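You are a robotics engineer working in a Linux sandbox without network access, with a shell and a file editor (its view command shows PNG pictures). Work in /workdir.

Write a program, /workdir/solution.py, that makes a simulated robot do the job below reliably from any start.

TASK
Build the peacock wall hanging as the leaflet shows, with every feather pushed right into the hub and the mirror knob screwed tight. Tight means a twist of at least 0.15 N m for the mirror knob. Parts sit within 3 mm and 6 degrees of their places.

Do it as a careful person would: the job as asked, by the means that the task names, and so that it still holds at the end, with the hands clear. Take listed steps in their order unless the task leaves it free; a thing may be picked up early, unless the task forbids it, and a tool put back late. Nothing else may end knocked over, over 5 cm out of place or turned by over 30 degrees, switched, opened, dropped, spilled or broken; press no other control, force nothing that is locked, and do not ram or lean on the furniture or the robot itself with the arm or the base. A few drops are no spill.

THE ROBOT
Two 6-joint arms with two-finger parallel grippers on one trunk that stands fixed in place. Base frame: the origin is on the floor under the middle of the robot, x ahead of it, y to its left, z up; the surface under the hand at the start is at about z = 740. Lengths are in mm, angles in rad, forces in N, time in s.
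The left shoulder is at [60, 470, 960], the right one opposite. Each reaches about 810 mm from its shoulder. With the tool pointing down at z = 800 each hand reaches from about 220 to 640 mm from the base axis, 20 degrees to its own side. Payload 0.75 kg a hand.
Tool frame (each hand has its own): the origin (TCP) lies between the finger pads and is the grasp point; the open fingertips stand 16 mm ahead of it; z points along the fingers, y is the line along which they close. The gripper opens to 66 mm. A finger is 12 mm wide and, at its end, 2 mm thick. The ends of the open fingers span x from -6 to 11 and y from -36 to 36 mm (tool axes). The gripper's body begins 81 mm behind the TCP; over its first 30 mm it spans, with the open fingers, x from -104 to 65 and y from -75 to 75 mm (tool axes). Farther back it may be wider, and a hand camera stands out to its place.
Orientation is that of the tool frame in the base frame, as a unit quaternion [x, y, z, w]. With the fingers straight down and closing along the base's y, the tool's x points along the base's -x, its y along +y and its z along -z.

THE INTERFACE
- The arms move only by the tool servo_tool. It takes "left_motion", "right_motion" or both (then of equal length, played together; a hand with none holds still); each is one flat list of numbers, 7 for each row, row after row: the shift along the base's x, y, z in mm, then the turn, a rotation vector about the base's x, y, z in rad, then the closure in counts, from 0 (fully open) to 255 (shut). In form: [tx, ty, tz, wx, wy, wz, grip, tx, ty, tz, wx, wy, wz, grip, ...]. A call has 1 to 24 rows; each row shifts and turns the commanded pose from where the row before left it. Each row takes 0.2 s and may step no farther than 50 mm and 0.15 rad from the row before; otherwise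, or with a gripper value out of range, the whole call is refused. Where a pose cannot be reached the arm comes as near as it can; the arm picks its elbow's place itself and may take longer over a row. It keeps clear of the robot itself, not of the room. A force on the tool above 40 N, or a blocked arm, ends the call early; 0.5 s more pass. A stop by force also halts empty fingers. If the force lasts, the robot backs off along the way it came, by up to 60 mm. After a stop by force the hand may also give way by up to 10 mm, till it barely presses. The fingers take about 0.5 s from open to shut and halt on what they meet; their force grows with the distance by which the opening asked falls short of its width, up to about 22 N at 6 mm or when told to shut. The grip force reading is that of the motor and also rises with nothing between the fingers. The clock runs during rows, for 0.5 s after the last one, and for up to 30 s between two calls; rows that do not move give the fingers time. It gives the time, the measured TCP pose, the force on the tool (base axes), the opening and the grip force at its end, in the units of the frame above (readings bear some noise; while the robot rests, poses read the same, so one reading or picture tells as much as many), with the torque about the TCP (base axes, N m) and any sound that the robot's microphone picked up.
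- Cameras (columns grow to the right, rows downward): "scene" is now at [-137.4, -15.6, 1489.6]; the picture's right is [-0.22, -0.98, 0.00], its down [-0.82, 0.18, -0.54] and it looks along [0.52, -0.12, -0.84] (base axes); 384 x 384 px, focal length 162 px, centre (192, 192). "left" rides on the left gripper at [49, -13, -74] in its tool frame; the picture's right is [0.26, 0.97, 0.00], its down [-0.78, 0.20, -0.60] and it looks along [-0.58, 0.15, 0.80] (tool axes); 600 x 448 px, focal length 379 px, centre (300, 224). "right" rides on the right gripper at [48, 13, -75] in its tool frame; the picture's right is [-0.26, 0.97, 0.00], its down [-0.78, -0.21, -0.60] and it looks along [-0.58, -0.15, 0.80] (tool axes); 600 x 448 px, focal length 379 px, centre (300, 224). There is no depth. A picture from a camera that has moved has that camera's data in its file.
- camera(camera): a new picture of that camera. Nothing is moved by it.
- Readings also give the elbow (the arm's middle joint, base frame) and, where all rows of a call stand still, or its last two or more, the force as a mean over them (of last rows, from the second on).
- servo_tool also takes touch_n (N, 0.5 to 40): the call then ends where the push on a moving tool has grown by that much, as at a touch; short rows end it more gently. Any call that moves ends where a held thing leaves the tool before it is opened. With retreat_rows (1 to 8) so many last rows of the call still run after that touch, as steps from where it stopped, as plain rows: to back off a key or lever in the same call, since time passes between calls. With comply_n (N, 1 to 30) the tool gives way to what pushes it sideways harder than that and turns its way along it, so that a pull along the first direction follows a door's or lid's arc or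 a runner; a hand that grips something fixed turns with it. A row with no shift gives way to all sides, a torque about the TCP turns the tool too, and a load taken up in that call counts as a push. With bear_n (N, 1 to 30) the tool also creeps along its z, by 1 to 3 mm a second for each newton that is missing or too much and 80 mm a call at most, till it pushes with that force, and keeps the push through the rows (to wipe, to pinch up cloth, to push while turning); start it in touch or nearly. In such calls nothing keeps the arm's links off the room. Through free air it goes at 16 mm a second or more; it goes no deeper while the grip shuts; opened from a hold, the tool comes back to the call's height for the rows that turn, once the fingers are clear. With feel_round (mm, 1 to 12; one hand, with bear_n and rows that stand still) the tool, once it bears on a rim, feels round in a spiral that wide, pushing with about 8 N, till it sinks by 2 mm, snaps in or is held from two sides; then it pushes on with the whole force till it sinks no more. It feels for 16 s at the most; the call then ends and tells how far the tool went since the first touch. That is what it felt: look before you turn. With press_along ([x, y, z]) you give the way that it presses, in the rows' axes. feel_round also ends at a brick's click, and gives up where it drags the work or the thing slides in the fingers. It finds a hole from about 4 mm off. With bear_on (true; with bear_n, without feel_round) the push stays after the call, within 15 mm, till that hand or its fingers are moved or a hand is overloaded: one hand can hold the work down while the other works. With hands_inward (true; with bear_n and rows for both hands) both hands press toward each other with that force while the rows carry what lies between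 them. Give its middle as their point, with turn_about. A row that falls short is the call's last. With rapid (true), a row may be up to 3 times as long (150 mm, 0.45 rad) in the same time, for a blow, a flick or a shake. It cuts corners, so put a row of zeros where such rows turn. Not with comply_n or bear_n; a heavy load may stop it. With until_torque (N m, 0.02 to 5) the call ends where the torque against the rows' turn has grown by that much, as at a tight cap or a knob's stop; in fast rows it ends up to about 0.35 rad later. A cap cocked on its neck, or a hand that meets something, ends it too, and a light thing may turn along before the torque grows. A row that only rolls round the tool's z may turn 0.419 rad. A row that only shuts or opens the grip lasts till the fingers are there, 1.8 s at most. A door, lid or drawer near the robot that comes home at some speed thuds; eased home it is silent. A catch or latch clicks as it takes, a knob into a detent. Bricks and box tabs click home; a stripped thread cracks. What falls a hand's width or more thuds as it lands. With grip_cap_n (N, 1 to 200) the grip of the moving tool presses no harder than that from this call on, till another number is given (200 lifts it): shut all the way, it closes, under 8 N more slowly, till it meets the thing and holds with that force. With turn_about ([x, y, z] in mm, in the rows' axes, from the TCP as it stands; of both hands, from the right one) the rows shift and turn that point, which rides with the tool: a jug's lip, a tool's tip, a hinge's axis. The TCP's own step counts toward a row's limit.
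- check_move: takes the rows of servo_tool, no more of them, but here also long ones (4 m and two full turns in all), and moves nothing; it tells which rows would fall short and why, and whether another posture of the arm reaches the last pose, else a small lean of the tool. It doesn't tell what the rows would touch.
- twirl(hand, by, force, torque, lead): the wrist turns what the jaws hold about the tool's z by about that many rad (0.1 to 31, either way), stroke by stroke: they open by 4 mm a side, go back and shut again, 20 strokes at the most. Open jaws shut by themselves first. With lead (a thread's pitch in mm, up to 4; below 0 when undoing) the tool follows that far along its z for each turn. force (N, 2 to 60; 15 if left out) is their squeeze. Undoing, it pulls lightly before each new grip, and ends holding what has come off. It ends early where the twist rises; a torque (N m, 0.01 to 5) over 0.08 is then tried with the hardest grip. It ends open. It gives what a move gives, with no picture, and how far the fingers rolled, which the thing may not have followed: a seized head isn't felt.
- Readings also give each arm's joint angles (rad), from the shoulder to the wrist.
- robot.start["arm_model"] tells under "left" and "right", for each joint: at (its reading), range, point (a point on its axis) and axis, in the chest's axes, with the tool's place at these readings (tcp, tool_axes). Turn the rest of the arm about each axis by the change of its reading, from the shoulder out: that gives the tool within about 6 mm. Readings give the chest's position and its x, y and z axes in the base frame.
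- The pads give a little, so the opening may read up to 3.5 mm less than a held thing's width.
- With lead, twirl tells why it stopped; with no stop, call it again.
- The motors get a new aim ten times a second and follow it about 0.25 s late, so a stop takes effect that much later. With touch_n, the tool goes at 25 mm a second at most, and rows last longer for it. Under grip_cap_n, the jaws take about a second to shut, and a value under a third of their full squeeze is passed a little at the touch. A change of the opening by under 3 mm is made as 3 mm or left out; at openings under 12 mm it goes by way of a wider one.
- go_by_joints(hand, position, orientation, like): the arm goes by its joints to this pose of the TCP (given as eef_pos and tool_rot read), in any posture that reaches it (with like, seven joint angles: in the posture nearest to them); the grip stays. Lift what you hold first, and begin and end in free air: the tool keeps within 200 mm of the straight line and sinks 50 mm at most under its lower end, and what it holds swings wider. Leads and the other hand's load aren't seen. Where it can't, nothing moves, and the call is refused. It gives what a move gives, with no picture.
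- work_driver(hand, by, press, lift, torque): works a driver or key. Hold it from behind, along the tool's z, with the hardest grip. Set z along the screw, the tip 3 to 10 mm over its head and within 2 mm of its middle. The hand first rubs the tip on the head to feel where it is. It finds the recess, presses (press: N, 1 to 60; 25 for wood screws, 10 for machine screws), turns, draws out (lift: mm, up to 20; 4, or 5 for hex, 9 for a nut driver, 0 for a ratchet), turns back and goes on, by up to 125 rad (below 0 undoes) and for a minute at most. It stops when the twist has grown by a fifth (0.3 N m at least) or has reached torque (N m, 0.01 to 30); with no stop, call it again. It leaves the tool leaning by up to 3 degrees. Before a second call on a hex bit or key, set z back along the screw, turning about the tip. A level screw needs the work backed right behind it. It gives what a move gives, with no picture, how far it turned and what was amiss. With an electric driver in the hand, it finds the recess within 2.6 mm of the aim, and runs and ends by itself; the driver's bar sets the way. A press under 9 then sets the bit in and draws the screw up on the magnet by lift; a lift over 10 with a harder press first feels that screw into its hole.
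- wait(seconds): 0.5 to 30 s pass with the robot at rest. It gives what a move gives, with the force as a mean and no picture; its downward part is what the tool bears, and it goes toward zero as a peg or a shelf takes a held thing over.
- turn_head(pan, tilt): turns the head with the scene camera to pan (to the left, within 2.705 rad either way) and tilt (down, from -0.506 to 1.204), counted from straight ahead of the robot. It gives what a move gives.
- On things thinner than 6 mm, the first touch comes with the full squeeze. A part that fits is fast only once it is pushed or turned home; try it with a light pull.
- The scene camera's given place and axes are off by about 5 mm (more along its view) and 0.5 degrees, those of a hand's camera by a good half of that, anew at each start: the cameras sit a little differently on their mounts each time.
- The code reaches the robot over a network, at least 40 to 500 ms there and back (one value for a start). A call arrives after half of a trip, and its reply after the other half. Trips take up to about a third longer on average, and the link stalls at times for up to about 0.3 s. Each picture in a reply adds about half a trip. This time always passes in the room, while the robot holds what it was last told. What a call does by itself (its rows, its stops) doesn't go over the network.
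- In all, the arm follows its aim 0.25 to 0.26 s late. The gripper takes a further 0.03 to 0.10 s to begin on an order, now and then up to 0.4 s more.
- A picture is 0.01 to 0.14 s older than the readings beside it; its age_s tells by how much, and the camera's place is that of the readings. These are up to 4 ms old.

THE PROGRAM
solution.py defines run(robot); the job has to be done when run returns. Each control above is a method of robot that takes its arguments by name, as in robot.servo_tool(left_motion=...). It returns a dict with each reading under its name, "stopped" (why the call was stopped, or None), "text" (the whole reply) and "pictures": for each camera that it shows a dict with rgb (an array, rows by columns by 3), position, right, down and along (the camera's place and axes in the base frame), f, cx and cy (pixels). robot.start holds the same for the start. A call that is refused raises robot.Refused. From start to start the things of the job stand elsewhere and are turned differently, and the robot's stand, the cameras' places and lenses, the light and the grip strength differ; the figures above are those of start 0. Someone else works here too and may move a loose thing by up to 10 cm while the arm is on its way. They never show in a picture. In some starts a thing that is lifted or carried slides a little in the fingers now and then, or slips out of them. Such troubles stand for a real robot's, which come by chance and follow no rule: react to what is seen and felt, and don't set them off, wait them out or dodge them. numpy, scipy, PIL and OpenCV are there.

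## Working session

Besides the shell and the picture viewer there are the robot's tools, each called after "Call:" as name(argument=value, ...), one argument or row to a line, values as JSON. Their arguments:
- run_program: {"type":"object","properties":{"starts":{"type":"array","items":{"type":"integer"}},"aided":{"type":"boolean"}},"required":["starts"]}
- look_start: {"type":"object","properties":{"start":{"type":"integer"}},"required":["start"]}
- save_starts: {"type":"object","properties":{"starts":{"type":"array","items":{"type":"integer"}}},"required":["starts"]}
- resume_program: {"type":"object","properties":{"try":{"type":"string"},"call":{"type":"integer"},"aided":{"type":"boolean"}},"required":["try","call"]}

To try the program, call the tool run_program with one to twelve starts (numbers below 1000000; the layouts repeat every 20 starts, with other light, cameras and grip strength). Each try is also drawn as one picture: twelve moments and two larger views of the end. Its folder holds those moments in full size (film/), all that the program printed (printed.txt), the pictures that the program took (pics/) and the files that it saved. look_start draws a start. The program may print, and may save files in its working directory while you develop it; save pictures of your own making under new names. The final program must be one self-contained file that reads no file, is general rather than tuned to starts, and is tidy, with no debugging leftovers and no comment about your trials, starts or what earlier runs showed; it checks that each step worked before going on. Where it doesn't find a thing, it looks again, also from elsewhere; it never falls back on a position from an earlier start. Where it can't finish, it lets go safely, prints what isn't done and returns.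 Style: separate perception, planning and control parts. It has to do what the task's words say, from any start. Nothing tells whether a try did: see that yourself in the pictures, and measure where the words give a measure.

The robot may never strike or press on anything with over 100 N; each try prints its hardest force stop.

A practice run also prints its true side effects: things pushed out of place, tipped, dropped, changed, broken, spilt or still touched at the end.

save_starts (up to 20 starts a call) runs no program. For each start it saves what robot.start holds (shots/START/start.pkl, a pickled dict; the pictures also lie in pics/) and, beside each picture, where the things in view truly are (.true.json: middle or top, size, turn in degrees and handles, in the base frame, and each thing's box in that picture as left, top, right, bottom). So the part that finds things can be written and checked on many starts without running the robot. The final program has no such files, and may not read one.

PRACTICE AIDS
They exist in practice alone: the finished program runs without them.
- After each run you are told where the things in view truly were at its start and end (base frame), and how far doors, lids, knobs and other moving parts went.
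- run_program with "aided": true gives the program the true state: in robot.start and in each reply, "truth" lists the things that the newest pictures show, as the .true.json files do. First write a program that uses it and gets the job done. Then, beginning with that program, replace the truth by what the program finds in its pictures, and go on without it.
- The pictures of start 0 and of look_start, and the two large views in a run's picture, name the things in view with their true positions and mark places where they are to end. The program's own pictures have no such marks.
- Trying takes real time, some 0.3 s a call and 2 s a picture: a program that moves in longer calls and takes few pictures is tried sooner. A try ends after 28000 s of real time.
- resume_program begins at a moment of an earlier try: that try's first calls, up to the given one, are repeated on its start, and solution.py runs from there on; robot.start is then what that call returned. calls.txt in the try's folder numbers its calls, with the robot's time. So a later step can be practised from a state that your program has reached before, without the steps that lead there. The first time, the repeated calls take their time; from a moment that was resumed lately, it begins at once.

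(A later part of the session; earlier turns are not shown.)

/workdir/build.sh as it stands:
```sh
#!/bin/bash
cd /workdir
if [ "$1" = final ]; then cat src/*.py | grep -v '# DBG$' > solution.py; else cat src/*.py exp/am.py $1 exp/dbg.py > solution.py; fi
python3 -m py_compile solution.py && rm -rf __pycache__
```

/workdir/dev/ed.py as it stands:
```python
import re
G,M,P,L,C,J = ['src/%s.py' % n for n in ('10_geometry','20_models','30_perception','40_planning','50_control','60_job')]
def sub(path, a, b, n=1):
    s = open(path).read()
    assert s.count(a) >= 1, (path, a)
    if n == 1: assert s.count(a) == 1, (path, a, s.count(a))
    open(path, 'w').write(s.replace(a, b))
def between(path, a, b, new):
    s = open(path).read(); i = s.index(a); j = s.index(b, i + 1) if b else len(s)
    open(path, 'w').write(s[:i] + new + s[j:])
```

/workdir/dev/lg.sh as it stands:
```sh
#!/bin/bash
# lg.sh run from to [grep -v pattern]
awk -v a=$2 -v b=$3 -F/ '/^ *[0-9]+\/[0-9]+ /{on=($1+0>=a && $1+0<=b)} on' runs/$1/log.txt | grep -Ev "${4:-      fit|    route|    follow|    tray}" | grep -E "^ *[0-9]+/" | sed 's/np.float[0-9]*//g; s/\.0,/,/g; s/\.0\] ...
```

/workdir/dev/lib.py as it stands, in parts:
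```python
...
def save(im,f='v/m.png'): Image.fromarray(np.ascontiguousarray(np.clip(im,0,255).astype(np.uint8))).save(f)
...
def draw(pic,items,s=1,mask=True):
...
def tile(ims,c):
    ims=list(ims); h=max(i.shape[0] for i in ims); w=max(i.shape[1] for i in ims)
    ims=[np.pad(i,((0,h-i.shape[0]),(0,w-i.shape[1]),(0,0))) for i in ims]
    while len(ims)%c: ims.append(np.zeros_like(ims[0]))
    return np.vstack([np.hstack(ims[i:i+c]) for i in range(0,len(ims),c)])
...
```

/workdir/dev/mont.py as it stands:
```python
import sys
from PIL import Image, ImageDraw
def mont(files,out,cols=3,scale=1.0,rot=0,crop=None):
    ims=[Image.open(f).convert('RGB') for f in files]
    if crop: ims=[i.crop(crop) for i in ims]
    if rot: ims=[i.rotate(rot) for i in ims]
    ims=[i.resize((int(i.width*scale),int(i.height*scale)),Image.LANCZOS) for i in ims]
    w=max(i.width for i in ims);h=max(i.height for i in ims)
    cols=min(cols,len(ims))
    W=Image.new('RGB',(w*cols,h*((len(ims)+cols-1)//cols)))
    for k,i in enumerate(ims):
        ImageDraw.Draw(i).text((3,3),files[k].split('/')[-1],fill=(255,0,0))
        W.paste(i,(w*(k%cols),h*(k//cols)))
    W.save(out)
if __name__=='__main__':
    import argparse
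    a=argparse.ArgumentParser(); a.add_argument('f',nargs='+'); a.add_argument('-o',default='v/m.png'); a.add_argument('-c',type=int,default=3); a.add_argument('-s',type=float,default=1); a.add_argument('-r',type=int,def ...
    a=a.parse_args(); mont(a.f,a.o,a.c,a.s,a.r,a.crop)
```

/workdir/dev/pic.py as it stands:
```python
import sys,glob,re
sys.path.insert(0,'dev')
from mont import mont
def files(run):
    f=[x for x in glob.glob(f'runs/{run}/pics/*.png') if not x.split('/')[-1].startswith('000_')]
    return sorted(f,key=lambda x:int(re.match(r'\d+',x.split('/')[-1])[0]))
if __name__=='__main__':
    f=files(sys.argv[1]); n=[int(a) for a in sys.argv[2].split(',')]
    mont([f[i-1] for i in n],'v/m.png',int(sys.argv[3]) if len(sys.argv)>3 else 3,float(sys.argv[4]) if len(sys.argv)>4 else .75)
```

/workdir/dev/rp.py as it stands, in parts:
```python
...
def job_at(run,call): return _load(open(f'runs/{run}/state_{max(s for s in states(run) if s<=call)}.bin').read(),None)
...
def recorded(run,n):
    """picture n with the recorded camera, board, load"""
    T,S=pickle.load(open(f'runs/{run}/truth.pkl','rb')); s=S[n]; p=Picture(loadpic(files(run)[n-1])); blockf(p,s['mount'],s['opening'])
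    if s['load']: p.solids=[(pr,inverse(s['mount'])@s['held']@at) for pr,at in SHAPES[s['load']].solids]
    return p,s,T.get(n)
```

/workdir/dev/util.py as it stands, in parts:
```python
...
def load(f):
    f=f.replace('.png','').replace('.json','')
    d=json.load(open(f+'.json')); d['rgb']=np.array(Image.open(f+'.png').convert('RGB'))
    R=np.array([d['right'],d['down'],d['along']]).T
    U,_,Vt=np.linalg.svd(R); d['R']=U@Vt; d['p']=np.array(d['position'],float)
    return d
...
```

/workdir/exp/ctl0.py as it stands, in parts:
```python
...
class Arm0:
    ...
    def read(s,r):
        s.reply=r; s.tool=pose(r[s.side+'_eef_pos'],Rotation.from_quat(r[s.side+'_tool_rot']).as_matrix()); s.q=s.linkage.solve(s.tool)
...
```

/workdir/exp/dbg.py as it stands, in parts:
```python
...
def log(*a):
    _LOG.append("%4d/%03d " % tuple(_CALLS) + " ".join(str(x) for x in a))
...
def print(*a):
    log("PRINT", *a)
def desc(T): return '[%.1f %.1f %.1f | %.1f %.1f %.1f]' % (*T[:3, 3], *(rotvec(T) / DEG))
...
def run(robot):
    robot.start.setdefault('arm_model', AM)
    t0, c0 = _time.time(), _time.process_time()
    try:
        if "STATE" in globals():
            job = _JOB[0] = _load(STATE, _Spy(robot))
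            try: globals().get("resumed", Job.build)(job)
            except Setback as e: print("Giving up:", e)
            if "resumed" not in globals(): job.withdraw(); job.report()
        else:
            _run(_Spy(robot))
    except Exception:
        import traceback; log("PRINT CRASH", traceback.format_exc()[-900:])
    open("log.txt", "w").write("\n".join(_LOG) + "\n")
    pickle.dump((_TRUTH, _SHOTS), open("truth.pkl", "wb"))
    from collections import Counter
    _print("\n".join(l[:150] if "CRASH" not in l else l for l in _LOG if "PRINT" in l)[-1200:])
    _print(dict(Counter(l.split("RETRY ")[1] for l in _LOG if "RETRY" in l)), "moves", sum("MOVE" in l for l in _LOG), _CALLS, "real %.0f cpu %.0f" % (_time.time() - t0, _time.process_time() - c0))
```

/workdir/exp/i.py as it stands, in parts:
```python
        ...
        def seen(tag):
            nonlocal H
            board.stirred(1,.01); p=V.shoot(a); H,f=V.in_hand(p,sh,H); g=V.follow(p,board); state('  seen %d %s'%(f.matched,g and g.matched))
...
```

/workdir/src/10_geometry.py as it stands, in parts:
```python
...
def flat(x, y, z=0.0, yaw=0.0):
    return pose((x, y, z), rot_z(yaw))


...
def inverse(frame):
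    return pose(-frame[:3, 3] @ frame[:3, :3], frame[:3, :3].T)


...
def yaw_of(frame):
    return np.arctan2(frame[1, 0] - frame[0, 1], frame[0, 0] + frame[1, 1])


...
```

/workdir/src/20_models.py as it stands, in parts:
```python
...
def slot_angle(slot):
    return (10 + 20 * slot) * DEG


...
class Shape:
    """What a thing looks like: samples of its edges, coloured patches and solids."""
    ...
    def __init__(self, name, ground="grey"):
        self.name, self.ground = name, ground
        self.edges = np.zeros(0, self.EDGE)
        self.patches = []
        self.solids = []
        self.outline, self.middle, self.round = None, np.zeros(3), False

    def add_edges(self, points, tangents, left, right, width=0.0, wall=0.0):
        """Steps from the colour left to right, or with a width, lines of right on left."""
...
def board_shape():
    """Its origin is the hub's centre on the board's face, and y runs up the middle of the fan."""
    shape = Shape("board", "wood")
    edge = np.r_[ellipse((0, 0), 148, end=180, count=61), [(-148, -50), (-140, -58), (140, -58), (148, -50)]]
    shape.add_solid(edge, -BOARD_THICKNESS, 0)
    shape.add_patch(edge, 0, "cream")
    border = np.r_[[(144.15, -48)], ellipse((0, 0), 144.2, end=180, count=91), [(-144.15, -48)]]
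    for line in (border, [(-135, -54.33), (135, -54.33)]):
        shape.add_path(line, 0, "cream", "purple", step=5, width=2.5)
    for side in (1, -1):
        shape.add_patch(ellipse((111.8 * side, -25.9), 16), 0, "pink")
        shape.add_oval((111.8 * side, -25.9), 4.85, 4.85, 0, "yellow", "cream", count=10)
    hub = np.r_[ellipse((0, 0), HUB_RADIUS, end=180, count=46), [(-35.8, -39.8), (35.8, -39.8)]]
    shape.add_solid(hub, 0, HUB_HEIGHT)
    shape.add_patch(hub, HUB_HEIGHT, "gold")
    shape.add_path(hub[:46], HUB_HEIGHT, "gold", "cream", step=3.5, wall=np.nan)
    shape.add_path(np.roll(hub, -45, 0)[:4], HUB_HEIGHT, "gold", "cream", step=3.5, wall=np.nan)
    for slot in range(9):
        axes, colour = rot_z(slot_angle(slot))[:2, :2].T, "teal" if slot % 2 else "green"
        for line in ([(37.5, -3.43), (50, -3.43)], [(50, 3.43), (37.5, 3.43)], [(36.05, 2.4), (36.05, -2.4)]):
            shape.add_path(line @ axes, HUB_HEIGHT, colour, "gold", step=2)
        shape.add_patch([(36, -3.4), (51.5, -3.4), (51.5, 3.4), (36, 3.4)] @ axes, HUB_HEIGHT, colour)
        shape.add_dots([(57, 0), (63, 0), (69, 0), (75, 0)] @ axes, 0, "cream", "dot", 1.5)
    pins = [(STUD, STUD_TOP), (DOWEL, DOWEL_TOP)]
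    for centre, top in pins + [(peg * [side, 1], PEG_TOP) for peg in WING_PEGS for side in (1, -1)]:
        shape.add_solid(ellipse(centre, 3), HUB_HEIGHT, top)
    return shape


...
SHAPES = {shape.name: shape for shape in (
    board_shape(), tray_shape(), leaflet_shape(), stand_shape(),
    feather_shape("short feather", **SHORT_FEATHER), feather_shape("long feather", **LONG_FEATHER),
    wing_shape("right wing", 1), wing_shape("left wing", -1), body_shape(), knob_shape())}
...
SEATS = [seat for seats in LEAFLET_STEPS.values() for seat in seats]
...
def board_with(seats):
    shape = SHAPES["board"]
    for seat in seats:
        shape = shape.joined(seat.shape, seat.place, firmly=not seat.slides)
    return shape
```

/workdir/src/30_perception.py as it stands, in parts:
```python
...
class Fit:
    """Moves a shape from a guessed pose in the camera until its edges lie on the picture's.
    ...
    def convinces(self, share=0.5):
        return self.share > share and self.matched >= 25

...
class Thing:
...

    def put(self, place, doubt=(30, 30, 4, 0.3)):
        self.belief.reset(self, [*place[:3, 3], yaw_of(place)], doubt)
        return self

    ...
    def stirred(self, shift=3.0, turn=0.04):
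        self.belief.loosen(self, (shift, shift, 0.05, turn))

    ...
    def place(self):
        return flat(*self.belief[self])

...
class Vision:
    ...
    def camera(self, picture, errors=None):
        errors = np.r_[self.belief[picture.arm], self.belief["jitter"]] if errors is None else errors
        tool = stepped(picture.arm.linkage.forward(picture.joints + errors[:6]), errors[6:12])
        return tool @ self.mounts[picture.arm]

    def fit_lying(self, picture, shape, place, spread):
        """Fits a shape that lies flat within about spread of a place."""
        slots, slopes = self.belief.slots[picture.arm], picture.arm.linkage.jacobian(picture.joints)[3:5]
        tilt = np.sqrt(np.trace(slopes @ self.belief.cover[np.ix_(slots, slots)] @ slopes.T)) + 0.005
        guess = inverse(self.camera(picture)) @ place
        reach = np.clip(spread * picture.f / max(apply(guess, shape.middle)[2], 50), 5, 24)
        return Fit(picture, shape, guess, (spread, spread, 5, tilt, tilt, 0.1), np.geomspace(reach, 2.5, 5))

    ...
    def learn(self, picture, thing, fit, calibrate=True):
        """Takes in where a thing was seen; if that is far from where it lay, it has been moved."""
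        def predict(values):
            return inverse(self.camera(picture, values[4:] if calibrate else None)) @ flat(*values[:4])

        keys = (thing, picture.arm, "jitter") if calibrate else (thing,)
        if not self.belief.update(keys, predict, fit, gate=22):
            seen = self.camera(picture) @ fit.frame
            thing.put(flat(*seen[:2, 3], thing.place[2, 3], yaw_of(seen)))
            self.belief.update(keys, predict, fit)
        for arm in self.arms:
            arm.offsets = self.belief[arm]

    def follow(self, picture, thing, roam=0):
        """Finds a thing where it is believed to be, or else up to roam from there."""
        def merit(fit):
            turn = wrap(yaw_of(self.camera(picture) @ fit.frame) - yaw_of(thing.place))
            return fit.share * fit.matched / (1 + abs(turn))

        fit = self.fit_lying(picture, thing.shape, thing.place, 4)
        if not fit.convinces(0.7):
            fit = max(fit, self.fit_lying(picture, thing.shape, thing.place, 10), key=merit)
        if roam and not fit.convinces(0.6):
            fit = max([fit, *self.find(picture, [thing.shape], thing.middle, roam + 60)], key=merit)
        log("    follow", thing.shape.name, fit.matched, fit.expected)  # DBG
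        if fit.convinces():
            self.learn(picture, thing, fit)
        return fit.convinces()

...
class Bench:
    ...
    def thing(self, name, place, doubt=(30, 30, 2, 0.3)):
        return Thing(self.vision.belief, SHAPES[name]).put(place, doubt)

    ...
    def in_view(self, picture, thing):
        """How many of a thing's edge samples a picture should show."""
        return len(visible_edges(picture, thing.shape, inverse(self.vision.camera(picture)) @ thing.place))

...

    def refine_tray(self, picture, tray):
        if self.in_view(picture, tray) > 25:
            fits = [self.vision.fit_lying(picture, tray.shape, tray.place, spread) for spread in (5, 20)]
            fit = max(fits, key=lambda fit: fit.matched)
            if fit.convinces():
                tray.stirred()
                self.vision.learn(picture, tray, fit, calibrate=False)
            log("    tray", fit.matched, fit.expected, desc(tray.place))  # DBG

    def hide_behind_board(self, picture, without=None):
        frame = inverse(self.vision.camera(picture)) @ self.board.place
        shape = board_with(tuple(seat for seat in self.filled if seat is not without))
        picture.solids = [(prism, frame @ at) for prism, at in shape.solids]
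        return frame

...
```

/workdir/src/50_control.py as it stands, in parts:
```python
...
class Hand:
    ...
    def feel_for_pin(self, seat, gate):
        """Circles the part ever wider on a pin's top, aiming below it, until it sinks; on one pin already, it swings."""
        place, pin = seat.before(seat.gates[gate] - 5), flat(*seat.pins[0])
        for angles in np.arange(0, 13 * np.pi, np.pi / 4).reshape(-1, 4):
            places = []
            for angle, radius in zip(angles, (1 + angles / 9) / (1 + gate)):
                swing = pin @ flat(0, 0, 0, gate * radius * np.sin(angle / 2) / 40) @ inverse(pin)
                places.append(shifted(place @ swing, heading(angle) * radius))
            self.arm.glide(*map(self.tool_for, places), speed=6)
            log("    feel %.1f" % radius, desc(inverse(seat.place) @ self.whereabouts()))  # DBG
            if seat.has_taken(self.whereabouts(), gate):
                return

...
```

```bash
cd /workdir && cat > /tmp/e.py <<'E'
exec(open('dev/ed.py').read())
sub(C,'np.arange(0, 13 * np.pi, np.pi / 4).reshape(-1, 4)','np.arange(52).reshape(-1, 4) * np.pi / 4')
sub('exp/dbg.py','traceback.format_exc()[-900:]','"\\n".join(l for l in traceback.format_exc().split("\\n") if "^^" not in l)[-330:]')
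sub('exp/dbg.py','l[:150] if "CRASH" not in l else l for l in _LOG if "PRINT" in l)[-1200:]','l.replace("PRINT ", "").replace("Setback: ", "")[:75] if "CRASH" not in l else l for l in _LOG if "PRINT" in l)[-700:]')
E
python3 /tmp/e.py; ./build.sh; grep -n "MOVE\|PRINT\|RETRY\|review" runs/030_start17/log.txt | head -32 | cut -c1-150; echo; dev/lg.sh 030_start12 140 290 'follow|route|fit |tray|observe|in hand|carry|sight|check' 140
```

```text
138:  29/013 MOVE left board [371.3 74.7 754.9 | -0.0 -0.0 -107.9] w6 lean(0 -0) cost 0.0 [331.3 54.7 754.9 | -0.0 -0.0 -107.9]
142:  32/014 RETRY approach
144:  32/014 MOVE left board [382.8 80.5 753.2 | 0.0 0.0 -87.4] w6 lean(0 -0) cost 0.0 [332.8 60.5 753.2 | 0.0 0.0 -87.4]
153:  45/017 MOVE left board [338.1 64.3 753.1 | 0.0 0.0 -86.7] w6 lean(0 -0) cost 0.0 [298.1 44.3 753.1 | 0.0 0.0 -86.7]
162:  58/020 MOVE left board [302.3 47.8 753.1 | 0.0 0.0 -86.5] w6 lean(0 -0) cost 0.0 [282.3 47.8 753.1 | 0.0 0.0 -86.5]
171:  71/023 MOVE right short feather [332.5 -340.7 745.0 | 0.0 0.0 0.8] w24 lean(0 -0) cost 0.0 seat 0
220: 103/034 MOVE right short feather [333.1 -171.7 745.1 | 0.0 0.0 -0.3] w24 lean(0 -0) cost 0.0 seat 0
259: 127/042   review 0 short feather [-0.4 -0.4 -0.0 | 0.0 -0.0 1.8] error 0.9
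260: 127/042 MOVE right short feather [331.5 -284.7 745.5 | 0.0 0.0 -0.2] w24 lean(0 -0) cost 0.0 seat 1
295: 146/049 RETRY press short feather
301: 153/051   review 1 short feather [0.0 0.1 -0.0 | -0.0 -0.0 -2.0] error 1.1
302: 153/051 MOVE right short feather [331.5 -228.9 745.3 | 0.0 0.0 0.1] w24 lean(0 -0) cost 4.0 [322.7 -76.0 750.0 | 0.0 0.0 150.0]
325: 170/055 MOVE left short feather [324.7 -74.3 750.0 | 0.0 0.0 149.8] w24 lean(0 -0) cost 0.0 seat 2
360: 173/056 RETRY approach
1295: 291/101 MOVE left board [267.3 52.4 753.2 | 0.0 0.0 -85.8] w6 lean(0 0) cost 0.0 [287.3 32.4 753.2 | 0.0 0.0 -85.8]
1303: 304/104 MOVE left short feather [276.9 22.1 751.0 | 0.0 0.0 -77.0] w24 lean(-10 -0) cost 1.4 seat 2
1342: 307/105 RETRY approach
2276: 429/150 PRINT Setback: nothing in reach would help
3215: 551/195 PRINT Setback: nothing in reach would help
4170: 673/240 PRINT Setback: nothing in reach would help
5110: 795/285 PRINT Setback: nothing in reach would help
6049: 917/330 PRINT Giving up: nothing in reach would help
6051: 918/330 PRINT Not done: the short feathers, the long feathers, the wings, the body, the mirror knob, tightening the knob.

 148/046 review 0 shortF [0.3 -0.4 0.0 | 0.0 -0.0 2] error 1.0
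 148/046 MOVE right shortF [376.6 -380.3 745.4 | 0.0 0.0 -5.3] w24 lean(0 -0) cost 0.0 seat 2
 152/048 PRINT Setback: the shortF is not where it was
 153/048 MOVE right shortF [375.6 -380.1 745.4 | 0.0 0.0 -5.4] w24 lean(-10 -0) cost 0.4 seat 2
 155/049 RETRY approach
 155/049 MOVE right shortF [444.8 -258.3 745.1 | 0.0 0.0 163.4] w24 lean(0 -0) cost 0.0 seat 1
 162/051 down [0.9 -0.9 -0.0 | 0.1 -0.1 0.1] 42
 163/051 grip 27.6 24
 163/051 PRINT Setback: the fingers missed the shortF
 166/051 MOVE right shortF [377.8 -432.3 745.4 | 0.0 0.0 -6.5] w24 lean(0 -0) cost 0.0 seat 1
 173/053 down [-0.2 -0.4 -0.3 | -0.0 -0.2 -0.1] 42
 174/053 grip 22.9 24
 190/059 review 1 shortF [0.4 -0.0 -0.0 | 0.0 -0.0 0.7] error 0.9
 190/059 MOVE right shortF [426.1 -327.4 745.0 | 0.0 0.0 157.5] w24 lean(0 -0) cost 0.0 seat 3
 196/061 down [-2.0 0.1 -0.8 | 0.1 0.4 0] 42
 197/061 grip 22.6 24
 215/067 review 3 shortF [-0.2 -0.6 0.0 | 0.0 -0.0 0.2] error 0.5
 215/067 MOVE right shortF [440.9 -268.8 745.3 | 0.0 0.0 154.3] w24 lean(-10 -0) cost 0.4 seat 2
 222/069 down [-0.7 -0.9 -0.8 | 0.0 0.2 0] 42
 223/069 grip 28.8 24
 223/069 PRINT Setback: the fingers missed the shortF
 226/069 MOVE right shortF [440.9 -269.3 745.4 | 0.0 0.0 154.1] w24 lean(-0 -0) cost 0.5 seat 2
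 232/071 down [0.9 0.9 4.6 | 0.3 -0.4 -0] 42
 232/071 PRINT Setback: the fingers did not get round the shortF
 233/071 MOVE right shortF [438.7 -280.0 745.3 | 0.0 0.0 146.3] w24 lean(0 -0) cost 0.5 seat 2
 239/073 down [-0.3 -0.6 0.1 | 0.1 0.3 -0.2] 42
 240/073 grip 28.8 24
 240/073 PRINT Setback: the fingers missed the shortF
 243/073 MOVE right shortF [438.7 -280.1 745.3 | 0.0 0.0 146.3] w24 lean(-10 2) cost 0.9 seat 2
 249/075 down [2.3 2.6 3.0 | 0.1 -0.4 -0] 42
 250/075 grip 17.4 24
 250/075 PRINT Setback: the fingers missed the shortF
 251/075 MOVE right shortF [437.8 -285.9 745.4 | 0.0 0.0 143.4] w24 lean(-10 -2) cost 0.9 seat 2
 253/076 RETRY approach
 253/076 MOVE right shortF [434.2 -310.8 745.1 | 0.0 0.0 117.1] w24 lean(10 -0) cost 1.1 seat 2
 259/078 down [-0.4 -0.2 3.3 | 0.1 0.2 -0] 42
 259/078 PRINT Setback: the fingers did not get round the shortF
 260/078 MOVE right shortF [434.5 -311.4 745.6 | 0.0 0.0 117] w24 lean(-10 -2) cost 1.2 seat 2
 266/080 down [2.4 1.8 4.2 | 0.1 -0.2 -0.3] 42
 266/080 PRINT Setback: the fingers did not get round the shortF
 267/080 MOVE right shortF [433.9 -311.1 745.2 | 0.0 0.0 117.1] w24 lean(0 -0) cost 1.5 seat 2
 273/082 down [0.5 0.5 4.9 | 0.1 0.1 0] 42
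 273/082 PRINT Setback: the fingers did not get round the shortF
 274/082 MOVE right shortF [434.2 -311.4 745.2 | 0.0 0.0 117] w24 lean(10 -2) cost 1.6 seat 2
 280/084 down [1.1 -0.4 -0.3 | 0.1 -0.0 0.1] 42
 281/084 grip 22.3 24
```

```bash
cd /workdir && cat > /tmp/a.py <<'E'
exec(open('dev/rp.py').read())
ims=[]
for run,n in (('030_start12',48),('030_start12',50),('030_start12',51),('030_start12',71),('030_start17',54),('030_start17',56)):
    p,s,t=recorded(run,n); job=job_at(run,s['call']); c=inverse(s['camera'])
    items=[(SHAPES[a],c@b) for a,b in s['loose']]+[(tr.shape,c@tr.place) for tr in job.bench.trays]
    print(n,[desc(tr.place) for tr in job.bench.trays],[(x['centre'],x['yaw']) for x in t if 'tray' in x['name']])
    ims.append(draw(p,items,0.85,False))
save(tile(ims,3))
E
python3 /tmp/a.py; dev/lg.sh 030_start12 148 163 'route|fit ' 140;  dev/lg.sh 030_start17 153 173 'route|fit ' 140
```

```text
48 ['[483.3 266.5 739.5 | 0.0 0.0 3.8]', '[513.3 -365.4 741.2 | 0.0 0.0 -5.7]'] [([508.0, -365.0, 746.0], -95.0), ([480.0, 267.0, 746.0], -86.0)]
50 ['[483.3 266.5 739.5 | 0.0 0.0 3.8]', '[501.0 -369.5 729.7 | 0.0 0.0 -5.4]'] [([508.0, -365.0, 746.0], -95.0), ([480.0, 267.0, 746.0], -86.0)]
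51 ['[483.3 266.5 739.5 | 0.0 0.0 3.8]', '[501.0 -369.5 729.7 | 0.0 0.0 -5.4]'] [([508.0, -365.0, 746.0], -95.0), ([480.0, 267.0, 746.0], -86.0)]
71 ['[483.3 266.5 739.5 | 0.0 0.0 3.8]', '[527.7 -380.5 731.8 | 0.0 0.0 -4.4]'] [([507.0, -371.0, 746.0], -94.0), ([480.0, 267.0, 746.0], -86.0)]
54 ['[458.6 410.2 738.3 | 0.0 0.0 -13.4]', '[463.4 -257.8 739.4 | 0.0 0.0 -0.1]'] [([464.0, -253.0, 746.0], -90.0), ([449.0, 404.0, 746.0], -104.0)]
56 ['[458.6 410.2 738.3 | 0.0 0.0 -13.4]', '[463.4 -260.3 739.7 | 0.0 0.0 -0.4]'] [([464.0, -253.0, 746.0], -90.0)]
 148/046 follow board 300 346
 148/046 check shortF 96 104 126
 148/046 review 0 shortF [0.3 -0.4 0.0 | 0.0 -0.0 2] error 1.0
 148/046 MOVE right shortF [376.6 -380.3 745.4 | 0.0 0.0 -5.3] w24 lean(0 -0) cost 0.0 seat 2
 150/047 tray 40 43 [510.8 -364.6 741.0 | 0.0 0.0 -5.4]
 150/047 observe [('left wing', [479, -315, 755], -5), ('shortF', [397, -314, 755], 157), ('shortF', [407, -383, 755], -5)]
 152/048 follow shortF 0 122
 152/048 PRINT Setback: the shortF is not where it was
 153/048 MOVE right shortF [375.6 -380.1 745.4 | 0.0 0.0 -5.4] w24 lean(-10 -0) cost 0.4 seat 2
 155/049 tray 41 50 [501.0 -369.5 729.7 | 0.0 0.0 -5.4]
 155/049 follow shortF 0 109
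 155/049 observe [('shortF', [397, -314, 755], 157), ('left wing', [479, -315, 755], -5), ('shortF', [409, -436, 755], -7)]
 155/049 RETRY approach
 155/049 MOVE right shortF [444.8 -258.3 745.1 | 0.0 0.0 163.4] w24 lean(0 -0) cost 0.0 seat 1
 158/050 tray 63 96 [524.3 -378.8 731.6 | 0.0 0.0 -5.3]
 158/050 observe [('shortF', [397, -315, 755], 157), ('shortF', [412, -250, 755], 163), ('left wing', [479, -316, 755], -5)]
 160/051 follow shortF 110 122
 162/051 down [0.9 -0.9 -0.0 | 0.1 -0.1 0.1] 42
 163/051 grip 27.6 24
 163/051 PRINT Setback: the fingers missed the shortF
 153/051 follow board 246 293
 153/051 check shortF 87 104 126
 153/051 review 1 shortF [0.0 0.1 -0.0 | -0.0 -0.0 -2] error 1.1
 153/051 MOVE right shortF [331.5 -228.9 745.3 | 0.0 0.0 0.1] w24 lean(0 -0) cost 4.0 [322.7 -76.0 750.0 | 0.0 0.0 150]
 155/052 tray 46 46 [463.2 -257.3 739.4 | 0.0 0.0 -0.3]
 155/052 observe [('shortF', [364, -229, 756], 0)]
 157/053 follow shortF 110 122
 159/053 down [-0.2 -0.3 -0.5 | -0.1 0.3 -0.2] 42
 160/053 grip 22.7 24
 162/054 in hand 95 104 [-0.2 -0.6 -0.5 | 0.0 -0.1 1] 22.7
 162/054 carry [783, 783, 783, 783, 783, 783, 783, 783, 783, 783, 783, 783, 783, 783, 783, 783, 784, 784, 784, 784, 784, 784, 784, 784, 784,
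 165/055 in hand 95 104 [-0.0 0.0 -0.0 | -0.2 -0.1 -0] 22.7
 170/055 MOVE left shortF [324.7 -74.3 750.0 | 0.0 0.0 149.8] w24 lean(0 -0) cost 0.0 seat 2
 173/056 tray 63 69 [463.4 -260.3 739.7 | 0.0 0.0 -0.4]
 173/056 follow shortF 50 115
 173/056 observe []
 173/056 RETRY approach
```

View /workdir/v/m.png

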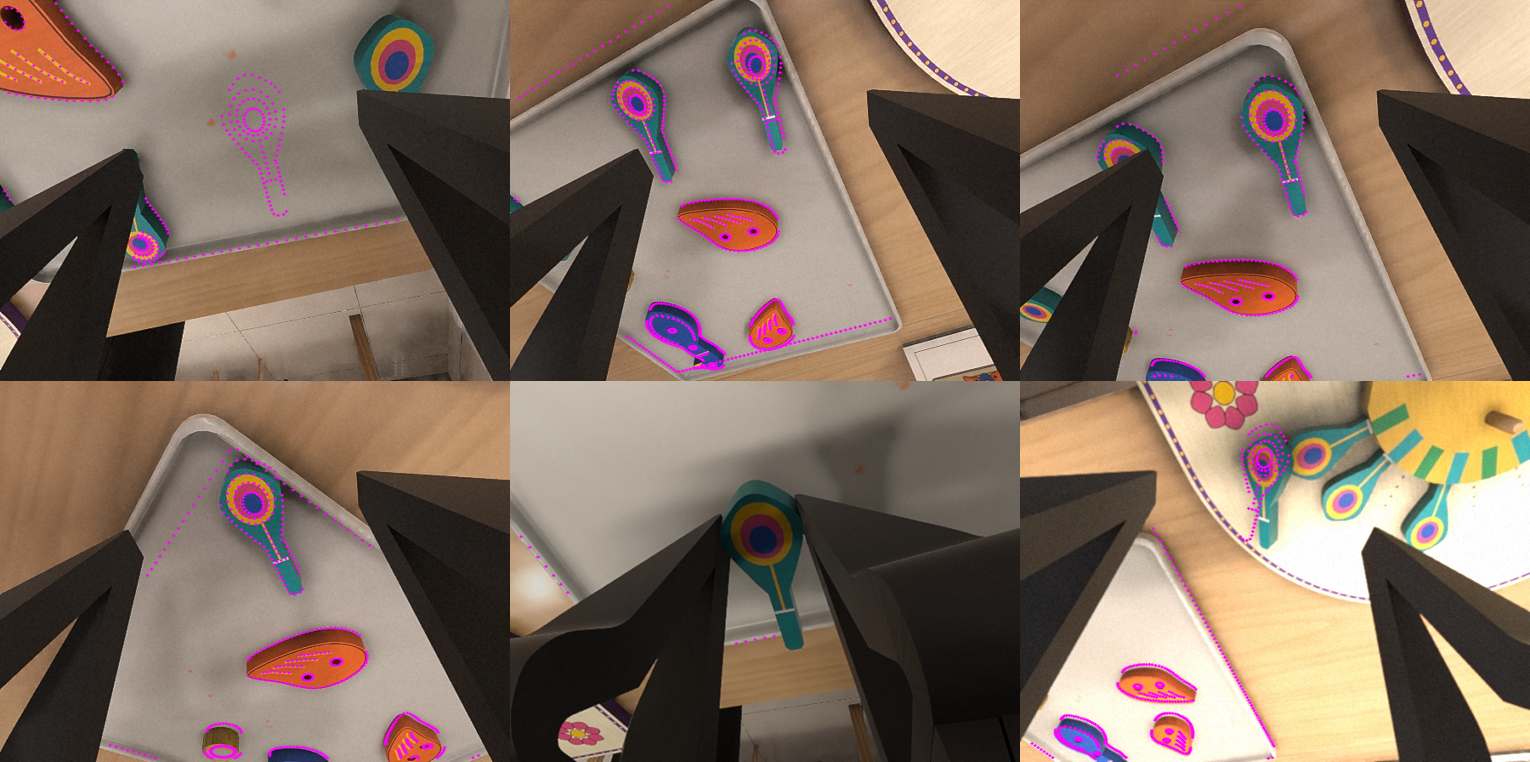

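```bash
cd /workdir && dev/lg.sh 030_start17 71 103 'route|fit |tray' 130; python3 dev/pic.py 030_start17 27,28,29,30,31,32 3 0.8
```

```text
 71/023 follow board 203 253
 71/023 dragged [289.5 51.0 753.0 | 0.0 0.0 -86.2]
 71/023 board cost 10.705508953685538 [((13.5), [0, -20]), ((14.4), [20, 0])]
 71/023 MOVE right shortF [332.5 -340.7 745.0 | 0.0 0.0 0.8] w24 lean(0 -0) cost 0.0 seat 0
 74/024 observe [('shortF', [362, -283, 755], 1), ('shortF', [363, -339, 755], 1), ('shortF', [362, -227, 755], 1)]
 76/025 follow shortF 104 122
 78/025 down [0.9 1.0 0.7 | -0.0 0.0 0.1] 42
 79/025 grip 22.6 24
 81/026 in hand 97 107 [-0.2 -0.5 -0.8 | 0.1 -0.3 -0.7] 22.6
 81/026 carry [783, 783, 783, 783, 787, 788, 788, 788, 788, 788, 787, 787, 787, 787, 787, 787, 787, 787, 787, 785, 785, 785, 790, 
 84/027 in hand 92 107 [-0.0 0.1 -0.2 | -0.2 -0.3 -0.1] 22.6
 84/027 follow board 102 164
 84/027 sight [25.6 32.6 27.8 | -0.1 0.2 20.1] board moved [-11.2 -4.7 0.9 | 0.0 0.0 -19.7]
 86/028 in hand 94 109 [0.0 -0.0 0.0 | -0.2 0.1 0] 22.6
 86/028 follow board 118 142
 86/028 sight [31.4 0.6 8.2 | 0.3 -2.6 0.5] board moved [-0.3 1.3 0.3 | 0.0 0.0 -0.5]
 88/029 in hand 88 105 [0.1 0.2 0.1 | -0.0 0.2 -0.2] 22.6
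 88/029 follow board 81 85
 88/029 sight [11.3 0.2 -0.7 | -0.1 -2.6 0.3] board moved [-0.3 -0.0 0.1 | 0.0 0.0 0]
 91/030 in hand 80 91 [0.4 1.9 1.9 | -0.0 2.1 -2.1] 22.4
 91/030 follow board 77 91
 91/030 sight [-1.4 -0.4 -1.0 | 0.2 -1.5 2.4] board moved [-0.7 2.3 0.2 | 0.0 0.0 -0.4]
 96/031 follow board 280 345
 96/031 check shortF 2 109 126
 99/032 follow board 227 332
 99/032 check shortF 2 107 126
 101/033 follow board 213 341
 101/033 check shortF 4 77 126
 103/034 follow board 254 318
 103/034 check shortF 2 103 126
 103/034 MOVE right shortF [333.1 -171.7 745.1 | 0.0 0.0 -0.3] w24 lean(0 -0) cost 0.0 seat 0
```

View /workdir/v/m.png

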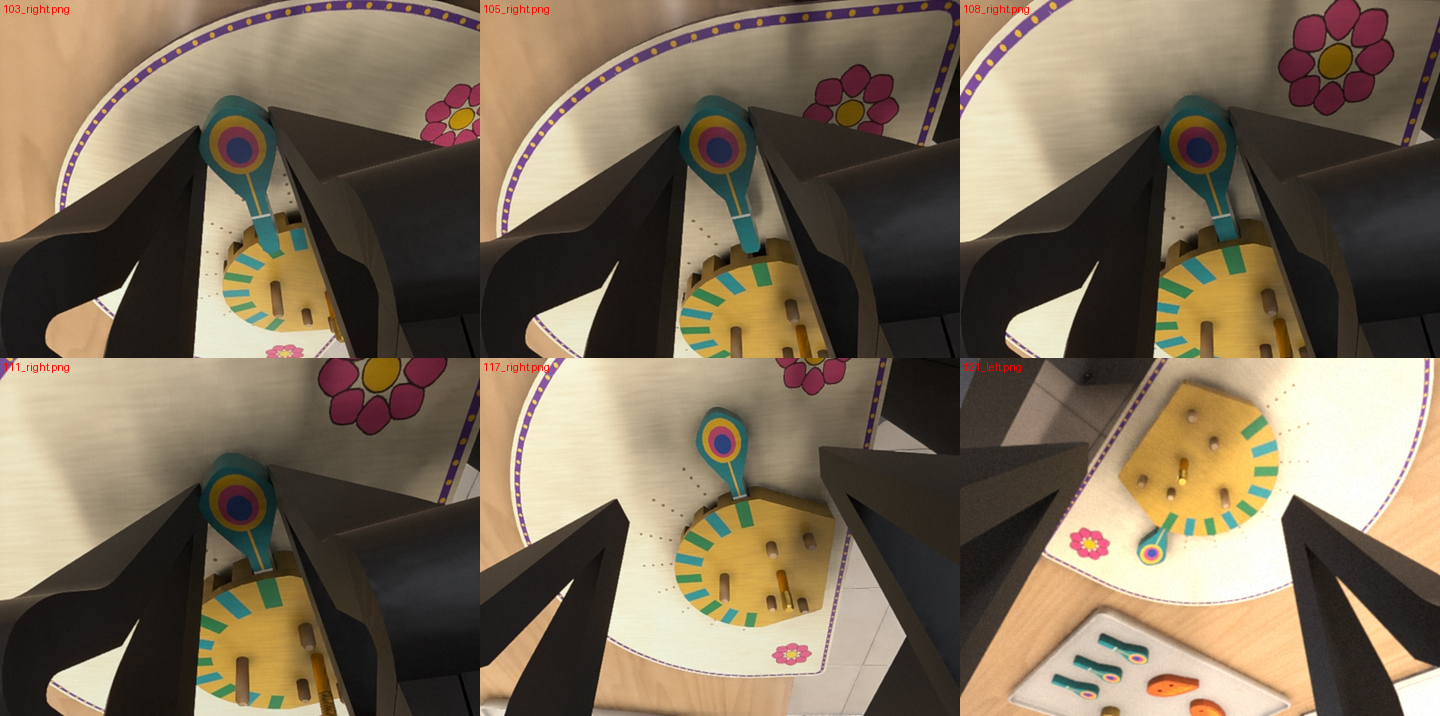

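```bash
cd /workdir && dev/lg.sh 030_start17 0 45 'route|fit |observe' 130; for r in runs/027* runs/028* runs/030*; do echo $r $(grep " cal " $r/log.txt | sed 's/.*\] \[//; s/|.* \(.*\)\]/\1/' | awk '{printf "(%s %s) ", $3, $4}'); done | cut -c6-
```

```text
 8/003 survey 0.7553814649581909 420.0 70.0 270.0 [((0.9078977), '[450.0 395.0 740.0 | 0.0 0.0 -14]'), ((0.9648581), '[465.0 -265.
 10/004 follow board 192 325
 10/004 cal left [ 2.3 4.8 2.7 -43.5 -40.4 -2. ] [382.1 80.7 750.5 | 0.0 0.0 -88.8]
 12/005 follow board 202 320
 12/005 cal left [ 3.2 7.3 0.4 -43.4 -34.8 21.2] [382.4 82.2 750.3 | 0.0 0.0 -87.4]
 14/006 follow board 259 348
 14/006 cal left [ 2.9 5.5 -2.1 -40.7 -35.3 17.4] [382.2 81.3 750.4 | 0.0 0.0 -87.5]
 16/007 tray 156 184 [458.7 409.8 738.0 | 0.0 0.0 -13.2]
 18/008 tray 93 95 [458.6 410.2 738.3 | 0.0 0.0 -13.4]
 21/009 follow board 223 341
 21/009 cal right [ 1.6 1.8 2. -24.9 11.8 -0.8] [369.2 75.0 752.2 | -0.0 -0.0 -105.6]
 23/010 follow board 217 360
 23/010 cal right [ 2. 2.7 -0.1 -24.8 12.4 25. ] [370.3 74.8 752.0 | -0.0 -0.0 -107]
 25/011 follow board 217 337
 25/011 cal right [ 2.2 3.4 0.6 -24.1 12. 40.1] [371.2 74.6 751.9 | -0.0 -0.0 -107.9]
 27/012 tray 137 161 [463.4 -255.4 737.6 | 0.0 0.0 0.6]
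 29/013 tray 89 91 [463.9 -256.4 739.0 | 0.0 0.0 0.4]
 29/013 board cost 28.827117998095932 [((15.7), [-40, -20]), ((18.9), [-40, -40])]
 29/013 MOVE left board [371.3 74.7 754.9 | -0.0 -0.0 -107.9] w6 lean(0 -0) cost 0.0 [331.3 54.7 754.9 | -0.0 -0.0 -107.9]
 32/014 follow board 214 263
 32/014 RETRY approach
 32/014 board cost 28.70114203453101 [((10.4), [-100, -40]), ((12.2), [-100, -20])]
 32/014 MOVE left board [382.8 80.5 753.2 | 0.0 0.0 -87.4] w6 lean(0 -0) cost 0.0 [332.8 60.5 753.2 | 0.0 0.0 -87.4]
 34/015 follow board 203 261
 36/016 follow board 243 290
 38/016 down [0.4 0.0 0.9 | -0.2 -0.0 -0.2] 24
 39/016 grip 5.4 6
 45/017 follow board 222 278
 45/017 dragged [338.1 64.3 753.1 | 0.0 0.0 -86.7]
 45/017 board cost 20.309778700398045 [((13.0), [-40, -20]), ((14.5), [-40, 0])]
 45/017 MOVE left board [338.1 64.3 753.1 | 0.0 0.0 -86.7] w6 lean(0 -0) cost 0.0 [298.1 44.3 753.1 | 0.0 0.0 -86.7]
027_start0 (750.2 9.4) (750.5 10.3) (750.4 9.9) (750.9 9.1) (750.8 8.8) (750.8 8.8)
027_start1 (750.0 -158.8) (749.7 -178.8) (749.8 -177.1) (749.9 -176.4) (750.0 -176.4) (750.3 -176.5)
027_start11 (750.0 -90.7) (750.1 -93.7) (750.2 -93.9) (750.8 -94.8) (750.7 -94.8) (750.7 -94.8)
027_start12 (750.1 -168.7) (750.0 -168.2) (750.0 -167.7) (750.7 -168.8) (750.7 -168.6) (750.7 -168.9)
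027_start15 (750.0 -87.7) (749.5 -89.7) (749.4 -89.7) (750.3 -89.9) (750.4 -89.9) (750.4 -89.9)
027_start16 (750.0 -171.9) (750.0 168.1) (749.8 170.3) (751.1 170.0) (751.2 169.8) (751.1 169.8)
027_start18 (750.2 -95.6) (750.4 -93.4) (750.4 -93.4) (751.0 -93.6) (751.1 -93.6) (751.2 -93.6)
027_start2 (750.0 -15.2) (749.8 -15.4) (749.7 -15.3) (750.7 -14.8) (750.5 -14.7) (750.4 -14.6)
027_start6 (750.1 -159.5) (749.9 -163.7) (750.0 -163.9) (750.7 -164.2) (750.8 -164.5) (750.8 -164.6)
027_start7 (750.2 174.3) (750.2 173.4) (750.3 173.1) (750.3 172.5) (750.3 172.4) (750.3 172.4)
028_start13 (750.0 -168.4) (750.2 -165.9) (750.2 -165.9) (750.9 -166.2) (751.0 -166.3) (750.7 -166.3)
028_start14 (750.0 25.7) (750.2 25.6) (750.2 25.6) (750.6 26.6) (750.5 26.8) (750.6 26.9)
028_start17 (750.5 -88.8) (750.3 -87.4) (750.5 -87.5) (752.2 -88.7) (752.1 -88.7) (752.1 -88.6)
028_start3 (750.1 6.5) (750.2 6.0) (750.2 5.8) (751.4 5.4) (751.3 5.5) (751.3 5.6)
028_start4 (750.0 -24.4) (749.8 -25.1) (749.8 -25.4) (750.4 -25.7) (750.4 -25.7) (750.4 -25.7)
028_start5 (750.1 10.9) (750.1 10.7) (750.3 10.4) (750.7 9.7) (750.7 9.7) (750.7 9.7)
028_start8 (750.2 -161.7) (750.6 -160.9) (750.5 -161.0) (750.6 -160.9) (750.6 -160.9) (750.7 -161.0)
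030_start1 (750.0 -158.8) (749.8 -178.7) (749.8 -177.5) (750.0 -176.8) (750.1 -176.7) (750.4 -176.7)
030_start11 (750.0 -90.7) (750.0 -93.6) (750.3 -93.8) (750.9 -94.8) (750.9 -94.9) (750.8 -94.8)
030_start12 (750.2 -168.7) (750.1 -168.6) (750.1 -168.0) (750.7 -169.1) (750.5 -169.2) (750.6 -169.3)
030_start17 (750.5 -88.8) (750.3 -87.4) (750.4 -87.5) (752.2 -105.6) (752.0 -107.0) (751.9 -107.9)
030_start3 (750.1 6.5) (750.1 6.1) (750.2 5.7) (751.3 5.4) (751.3 5.5) (750.9 5.8)
030_start4 (750.1 -24.3) (750.0 -25.0) (750.0 -25.0) (750.6 -25.3) (750.7 -25.5) (750.7 -25.6)
030_start7 (750.2 174.3) (750.2 173.6) (750.3 172.8) (750.3 172.2) (750.2 172.3) (750.0 172.8)
030_start8 (750.2 -161.7) (750.7 -160.9) (750.8 -161.4) (750.8 -161.3) (750.8 -161.2) (750.8 -161.2)
```

```bash
cd /workdir && cat > /tmp/e.py <<'E'
exec(open('dev/ed.py').read())
sub(M,'''        self.outline, self.middle, self.round = None, np.zeros(3), False
''','''        self.outline, self.middle, self.round = None, np.zeros(3), False
        self.look_alikes = []
''')
sub(M,'''    shape = Shape("board", "wood")
''','''    shape = Shape("board", "wood")
    shape.look_alikes = [flat(0, 0, 0, slot_angle(slot) - slot_angle(0)) for slot in (-2, -1, 1, 2)]
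''')
sub(P,'return fit.share * fit.matched / (1 + abs(turn))','return fit.share * fit.matched / (1 + 0.4 * abs(turn))')
sub(P,'''        log("    follow", thing.shape.name''','''        place = self.camera(picture) @ fit.frame
        others = [self.fit_lying(picture, thing.shape, place @ turn, 4) for turn in thing.shape.look_alikes]
        if max([fit, *others], key=merit) is not fit: log("RETRY alias", fit.matched, max(o.matched for o in others))  # DBG
        fit = max([fit, *others], key=merit)
        log("    follow", thing.shape.name''')
sub(P,'thing.put(flat(*seen[:2, 3], thing.place[2, 3], yaw_of(seen)))','thing.put(flat(*seen[:2, 3], thing.place[2, 3], yaw_of(seen)), (30, 30, 1, 0.3))')
sub(P,'def put(self, place, doubt=(30, 30, 4, 0.3)):','def put(self, place, doubt):')
between(P,'    def refine_tray(','    def hide_behind_board','''    def refine_tray(self, picture, tray):
        """A short piece of the rim may only confirm a tray's place, for other edges look like it."""
        count = self.in_view(picture, tray)
        if count > 25:
            spreads = (5, 12, 20) if count > 110 else (5,)
            fit = max((self.vision.fit_lying(picture, tray.shape, tray.place, spread) for spread in spreads),
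                      key=lambda fit: fit.matched)
            if fit.convinces(0.6):
                tray.stirred()
                self.vision.learn(picture, tray, fit, calibrate=False)
            log("    tray", fit.matched, fit.expected, desc(tray.place))  # DBG

''')
E
python3 /tmp/e.py; cat > /tmp/a.py <<'E'
exec(open('dev/rp.py').read())
for run,ns in (('030_start17',(9,10,11,27,28,29,30)),('030_start1',(4,5)),):
  for n in ns:
    p,s,t=recorded(run,n); T,S=pickle.load(open(f'runs/{run}/truth.pkl','rb')); sh=board_with(tuple(SEATS[i] for i in s['filled']))
    F=lambda g,r=8:Fit(p,sh,g,(4,4,5,.03,.03,.1),np.geomspace(r,2.5,5))
    f=F(inverse(S[n+1]['camera'] if 0 else s['camera'])@S[n+1]['board'],20)
    print(run,n,(f.matched,f.expected),[(g.matched,g.expected) for g in (F(f.frame@a) for a in sh.look_alikes)])
E
python3 /tmp/a.py; grep -h " tray " runs/030*/log.txt | awk '{print int($4/20)*20, ($3/$4>0.6)}' | sort -n | uniq -c | awk '{printf "%s:%s=%s ",$2,$3,$1}'; echo; grep -h -B1 -A0 " tray " runs/030_start{1,3,4,7,8,11,12}/log.txt | grep "^ *[12][0-9]/.*tray" | cut -c1-80 | head -30; dev/lg.sh 030_start7 30 40 'route|fit ' 130;  dev/lg.sh 030_start3 92 104 'route|fit ' 130
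```

```text
030_start17 9 (224, 341) [(170, 341), (196, 352), (266, 314), (224, 336)]
030_start17 10 (217, 360) [(167, 352), (195, 349), (318, 371), (222, 328)]
030_start17 11 (217, 337) [(163, 365), (192, 354), (286, 348), (203, 359)]
030_start17 27 (123, 169) [(89, 123), (111, 148), (152, 184), (125, 179)]
030_start17 28 (119, 142) [(114, 132), (117, 139), (136, 151), (106, 129)]
030_start17 29 (82, 86) [(77, 79), (81, 85), (93, 99), (68, 88)]
030_start17 30 (78, 92) [(56, 74), (70, 84), (106, 117), (82, 108)]
030_start1 4 (268, 313) [(174, 329), (196, 315), (200, 314), (184, 362)]
030_start1 5 (304, 340) [(169, 344), (196, 345), (204, 347), (177, 326)]
20:0=5 20:1=54 40:1=125 60:0=8 60:1=81 80:0=1 80:1=46 100:0=4 100:1=28 120:1=19 140:0=1 140:1=14 160:1=11 180:0=1 180:1=8 200:1=6 
  16/007     tray 110 113 [396.9 298.1 740.0 | 0.0 0.0 17.6]
  18/008     tray 90 92 [397.3 297.7 740.1 | 0.0 0.0 17.6]
  27/012     tray 30 30 [393.9 307.8 740.4 | 0.0 0.0 16.0]
  27/012     tray 136 138 [406.8 -368.1 738.5 | 0.0 0.0 12.1]
  29/013     tray 92 94 [409.1 -367.5 738.9 | 0.0 0.0 12.0]
  16/007     tray 143 163 [484.0 332.5 738.3 | 0.0 0.0 8.2]
  18/008     tray 88 90 [483.0 333.2 738.4 | 0.0 0.0 8.3]
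  27/012     tray 143 177 [502.8 -347.9 740.8 | 0.0 0.0 0.5]
  29/013     tray 89 90 [500.5 -348.7 740.3 | 0.0 0.0 0.4]
  16/007     tray 122 142 [448.9 292.8 739.1 | 0.0 0.0 9.5]
  18/008     tray 89 91 [447.8 292.3 739.2 | 0.0 0.0 9.6]
  27/012     tray 140 180 [417.2 -364.2 738.3 | 0.0 0.0 -5.0]
  29/013     tray 87 90 [420.6 -364.6 739.2 | 0.0 0.0 -5.3]
  16/007     tray 150 181 [493.5 329.6 740.1 | 0.0 0.0 -5.8]
  18/008     tray 83 85 [490.3 330.9 739.7 | 0.0 0.0 -5.8]
  27/012     tray 143 183 [508.0 -376.7 739.2 | 0.0 0.0 -3.3]
  29/013     tray 87 89 [506.7 -377.3 739.4 | 0.0 0.0 -3.5]
  16/007     tray 160 188 [454.5 350.2 739.4 | 0.0 0.0 -9.4]
  18/008     tray 89 91 [454.1 350.6 740.0 | 0.0 0.0 -9.5]
  27/012     tray 123 157 [432.1 -269.5 739.1 | 0.0 0.0 0.2]
  29/013     tray 93 95 [432.1 -268.6 739.4 | 0.0 0.0 -0.0]
  16/007     tray 174 184 [445.6 369.8 737.5 | 0.0 0.0 -8.7]
  18/008     tray 89 91 [444.8 370.2 737.9 | 0.0 0.0 -8.7]
  27/012     tray 129 160 [445.0 -295.9 741.4 | 0.0 0.0 0.3]
  29/013     tray 86 88 [443.2 -297.1 740.8 | 0.0 0.0 0.5]
  16/007     tray 122 149 [487.2 276.1 738.9 | 0.0 0.0 5.0]
  18/008     tray 91 93 [487.2 274.3 739.2 | 0.0 0.0 5.2]
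  27/012     tray 172 190 [512.5 -364.2 741.4 | 0.0 0.0 -5.4]
  29/013     tray 95 99 [511.1 -364.1 741.2 | 0.0 0.0 -5.3]
 31/014 tray 125 129 [509.4 -377.2 740.0 | 0.0 0.0 -3.5]
 31/014 observe [('knob', [479, -442, 758], 173), ('shortF', [403, -456, 755], -3), ('shortF', [406, -399, 755], -4), ('shortF', [
 31/014 board cost 141.18236812065985 [((17.8), [-120, -60]), ((19.8), [-120, -40])]
 31/014 MOVE left board [496.3 24.8 751.0 | 0.0 0.0 172.8] w6 lean(-5 9) cost 0.9 [456.3 4.8 751.0 | 0.0 0.0 172.8]
 34/015 follow board 205 232
 36/016 follow board 5 236
 36/016 PRINT Setback: the board is not where it was
 36/016 board cost 141.17788370295642 [((17.8), [-120, -60]), ((19.8), [-120, -40])]
 36/016 MOVE left board [496.2 24.7 751.0 | 0.0 0.0 172.9] w6 lean(-6 8) cost 0.9 [456.2 4.7 751.0 | 0.0 0.0 172.9]
 38/017 follow board 212 235
 38/017 RETRY approach
 38/017 board cost 178.0072033006029 [((17.8), [-180, -100]), ((18.2), [-180, -120])]
 38/017 MOVE left board [546.6 87.9 751.3 | 0.0 0.0 173.7] w6 lean(-6 8) cost 0.6 [501.6 62.9 751.3 | 0.0 0.0 173.7]
 40/018 follow board 294 331
 95/028 follow board 227 262
 95/028 dragged [390.6 -60.4 750.8 | 0.0 0.0 -0.9]
 95/028 board cost 37.74423060897004 [((30.1), [0, -60]), ((31.6), [0, 20])]
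 95/028 MOVE right board [390.6 -60.4 750.8 | 0.0 0.0 -0.9] w6 lean(0 -0) cost 0.0 [390.6 -120.4 750.8 | 0.0 0.0 -0.9]
 97/029 follow board 233 271
 99/030 follow board 246 277
 101/030 down [1.5 2.8 3.1 | 0.4 -0.4 -0.2] 24
 101/030 PRINT Setback: the fingers did not get round the board
 102/030 board cost 37.73919509331586 [((30.1), [0, -60]), ((31.6), [0, 20])]
 102/030 MOVE right board [390.4 -60.4 750.8 | 0.0 0.0 -0.8] w6 lean(0 0) cost 0.0 [390.4 -120.4 750.8 | 0.0 0.0 -0.8]
 104/031 follow board 249 282
```

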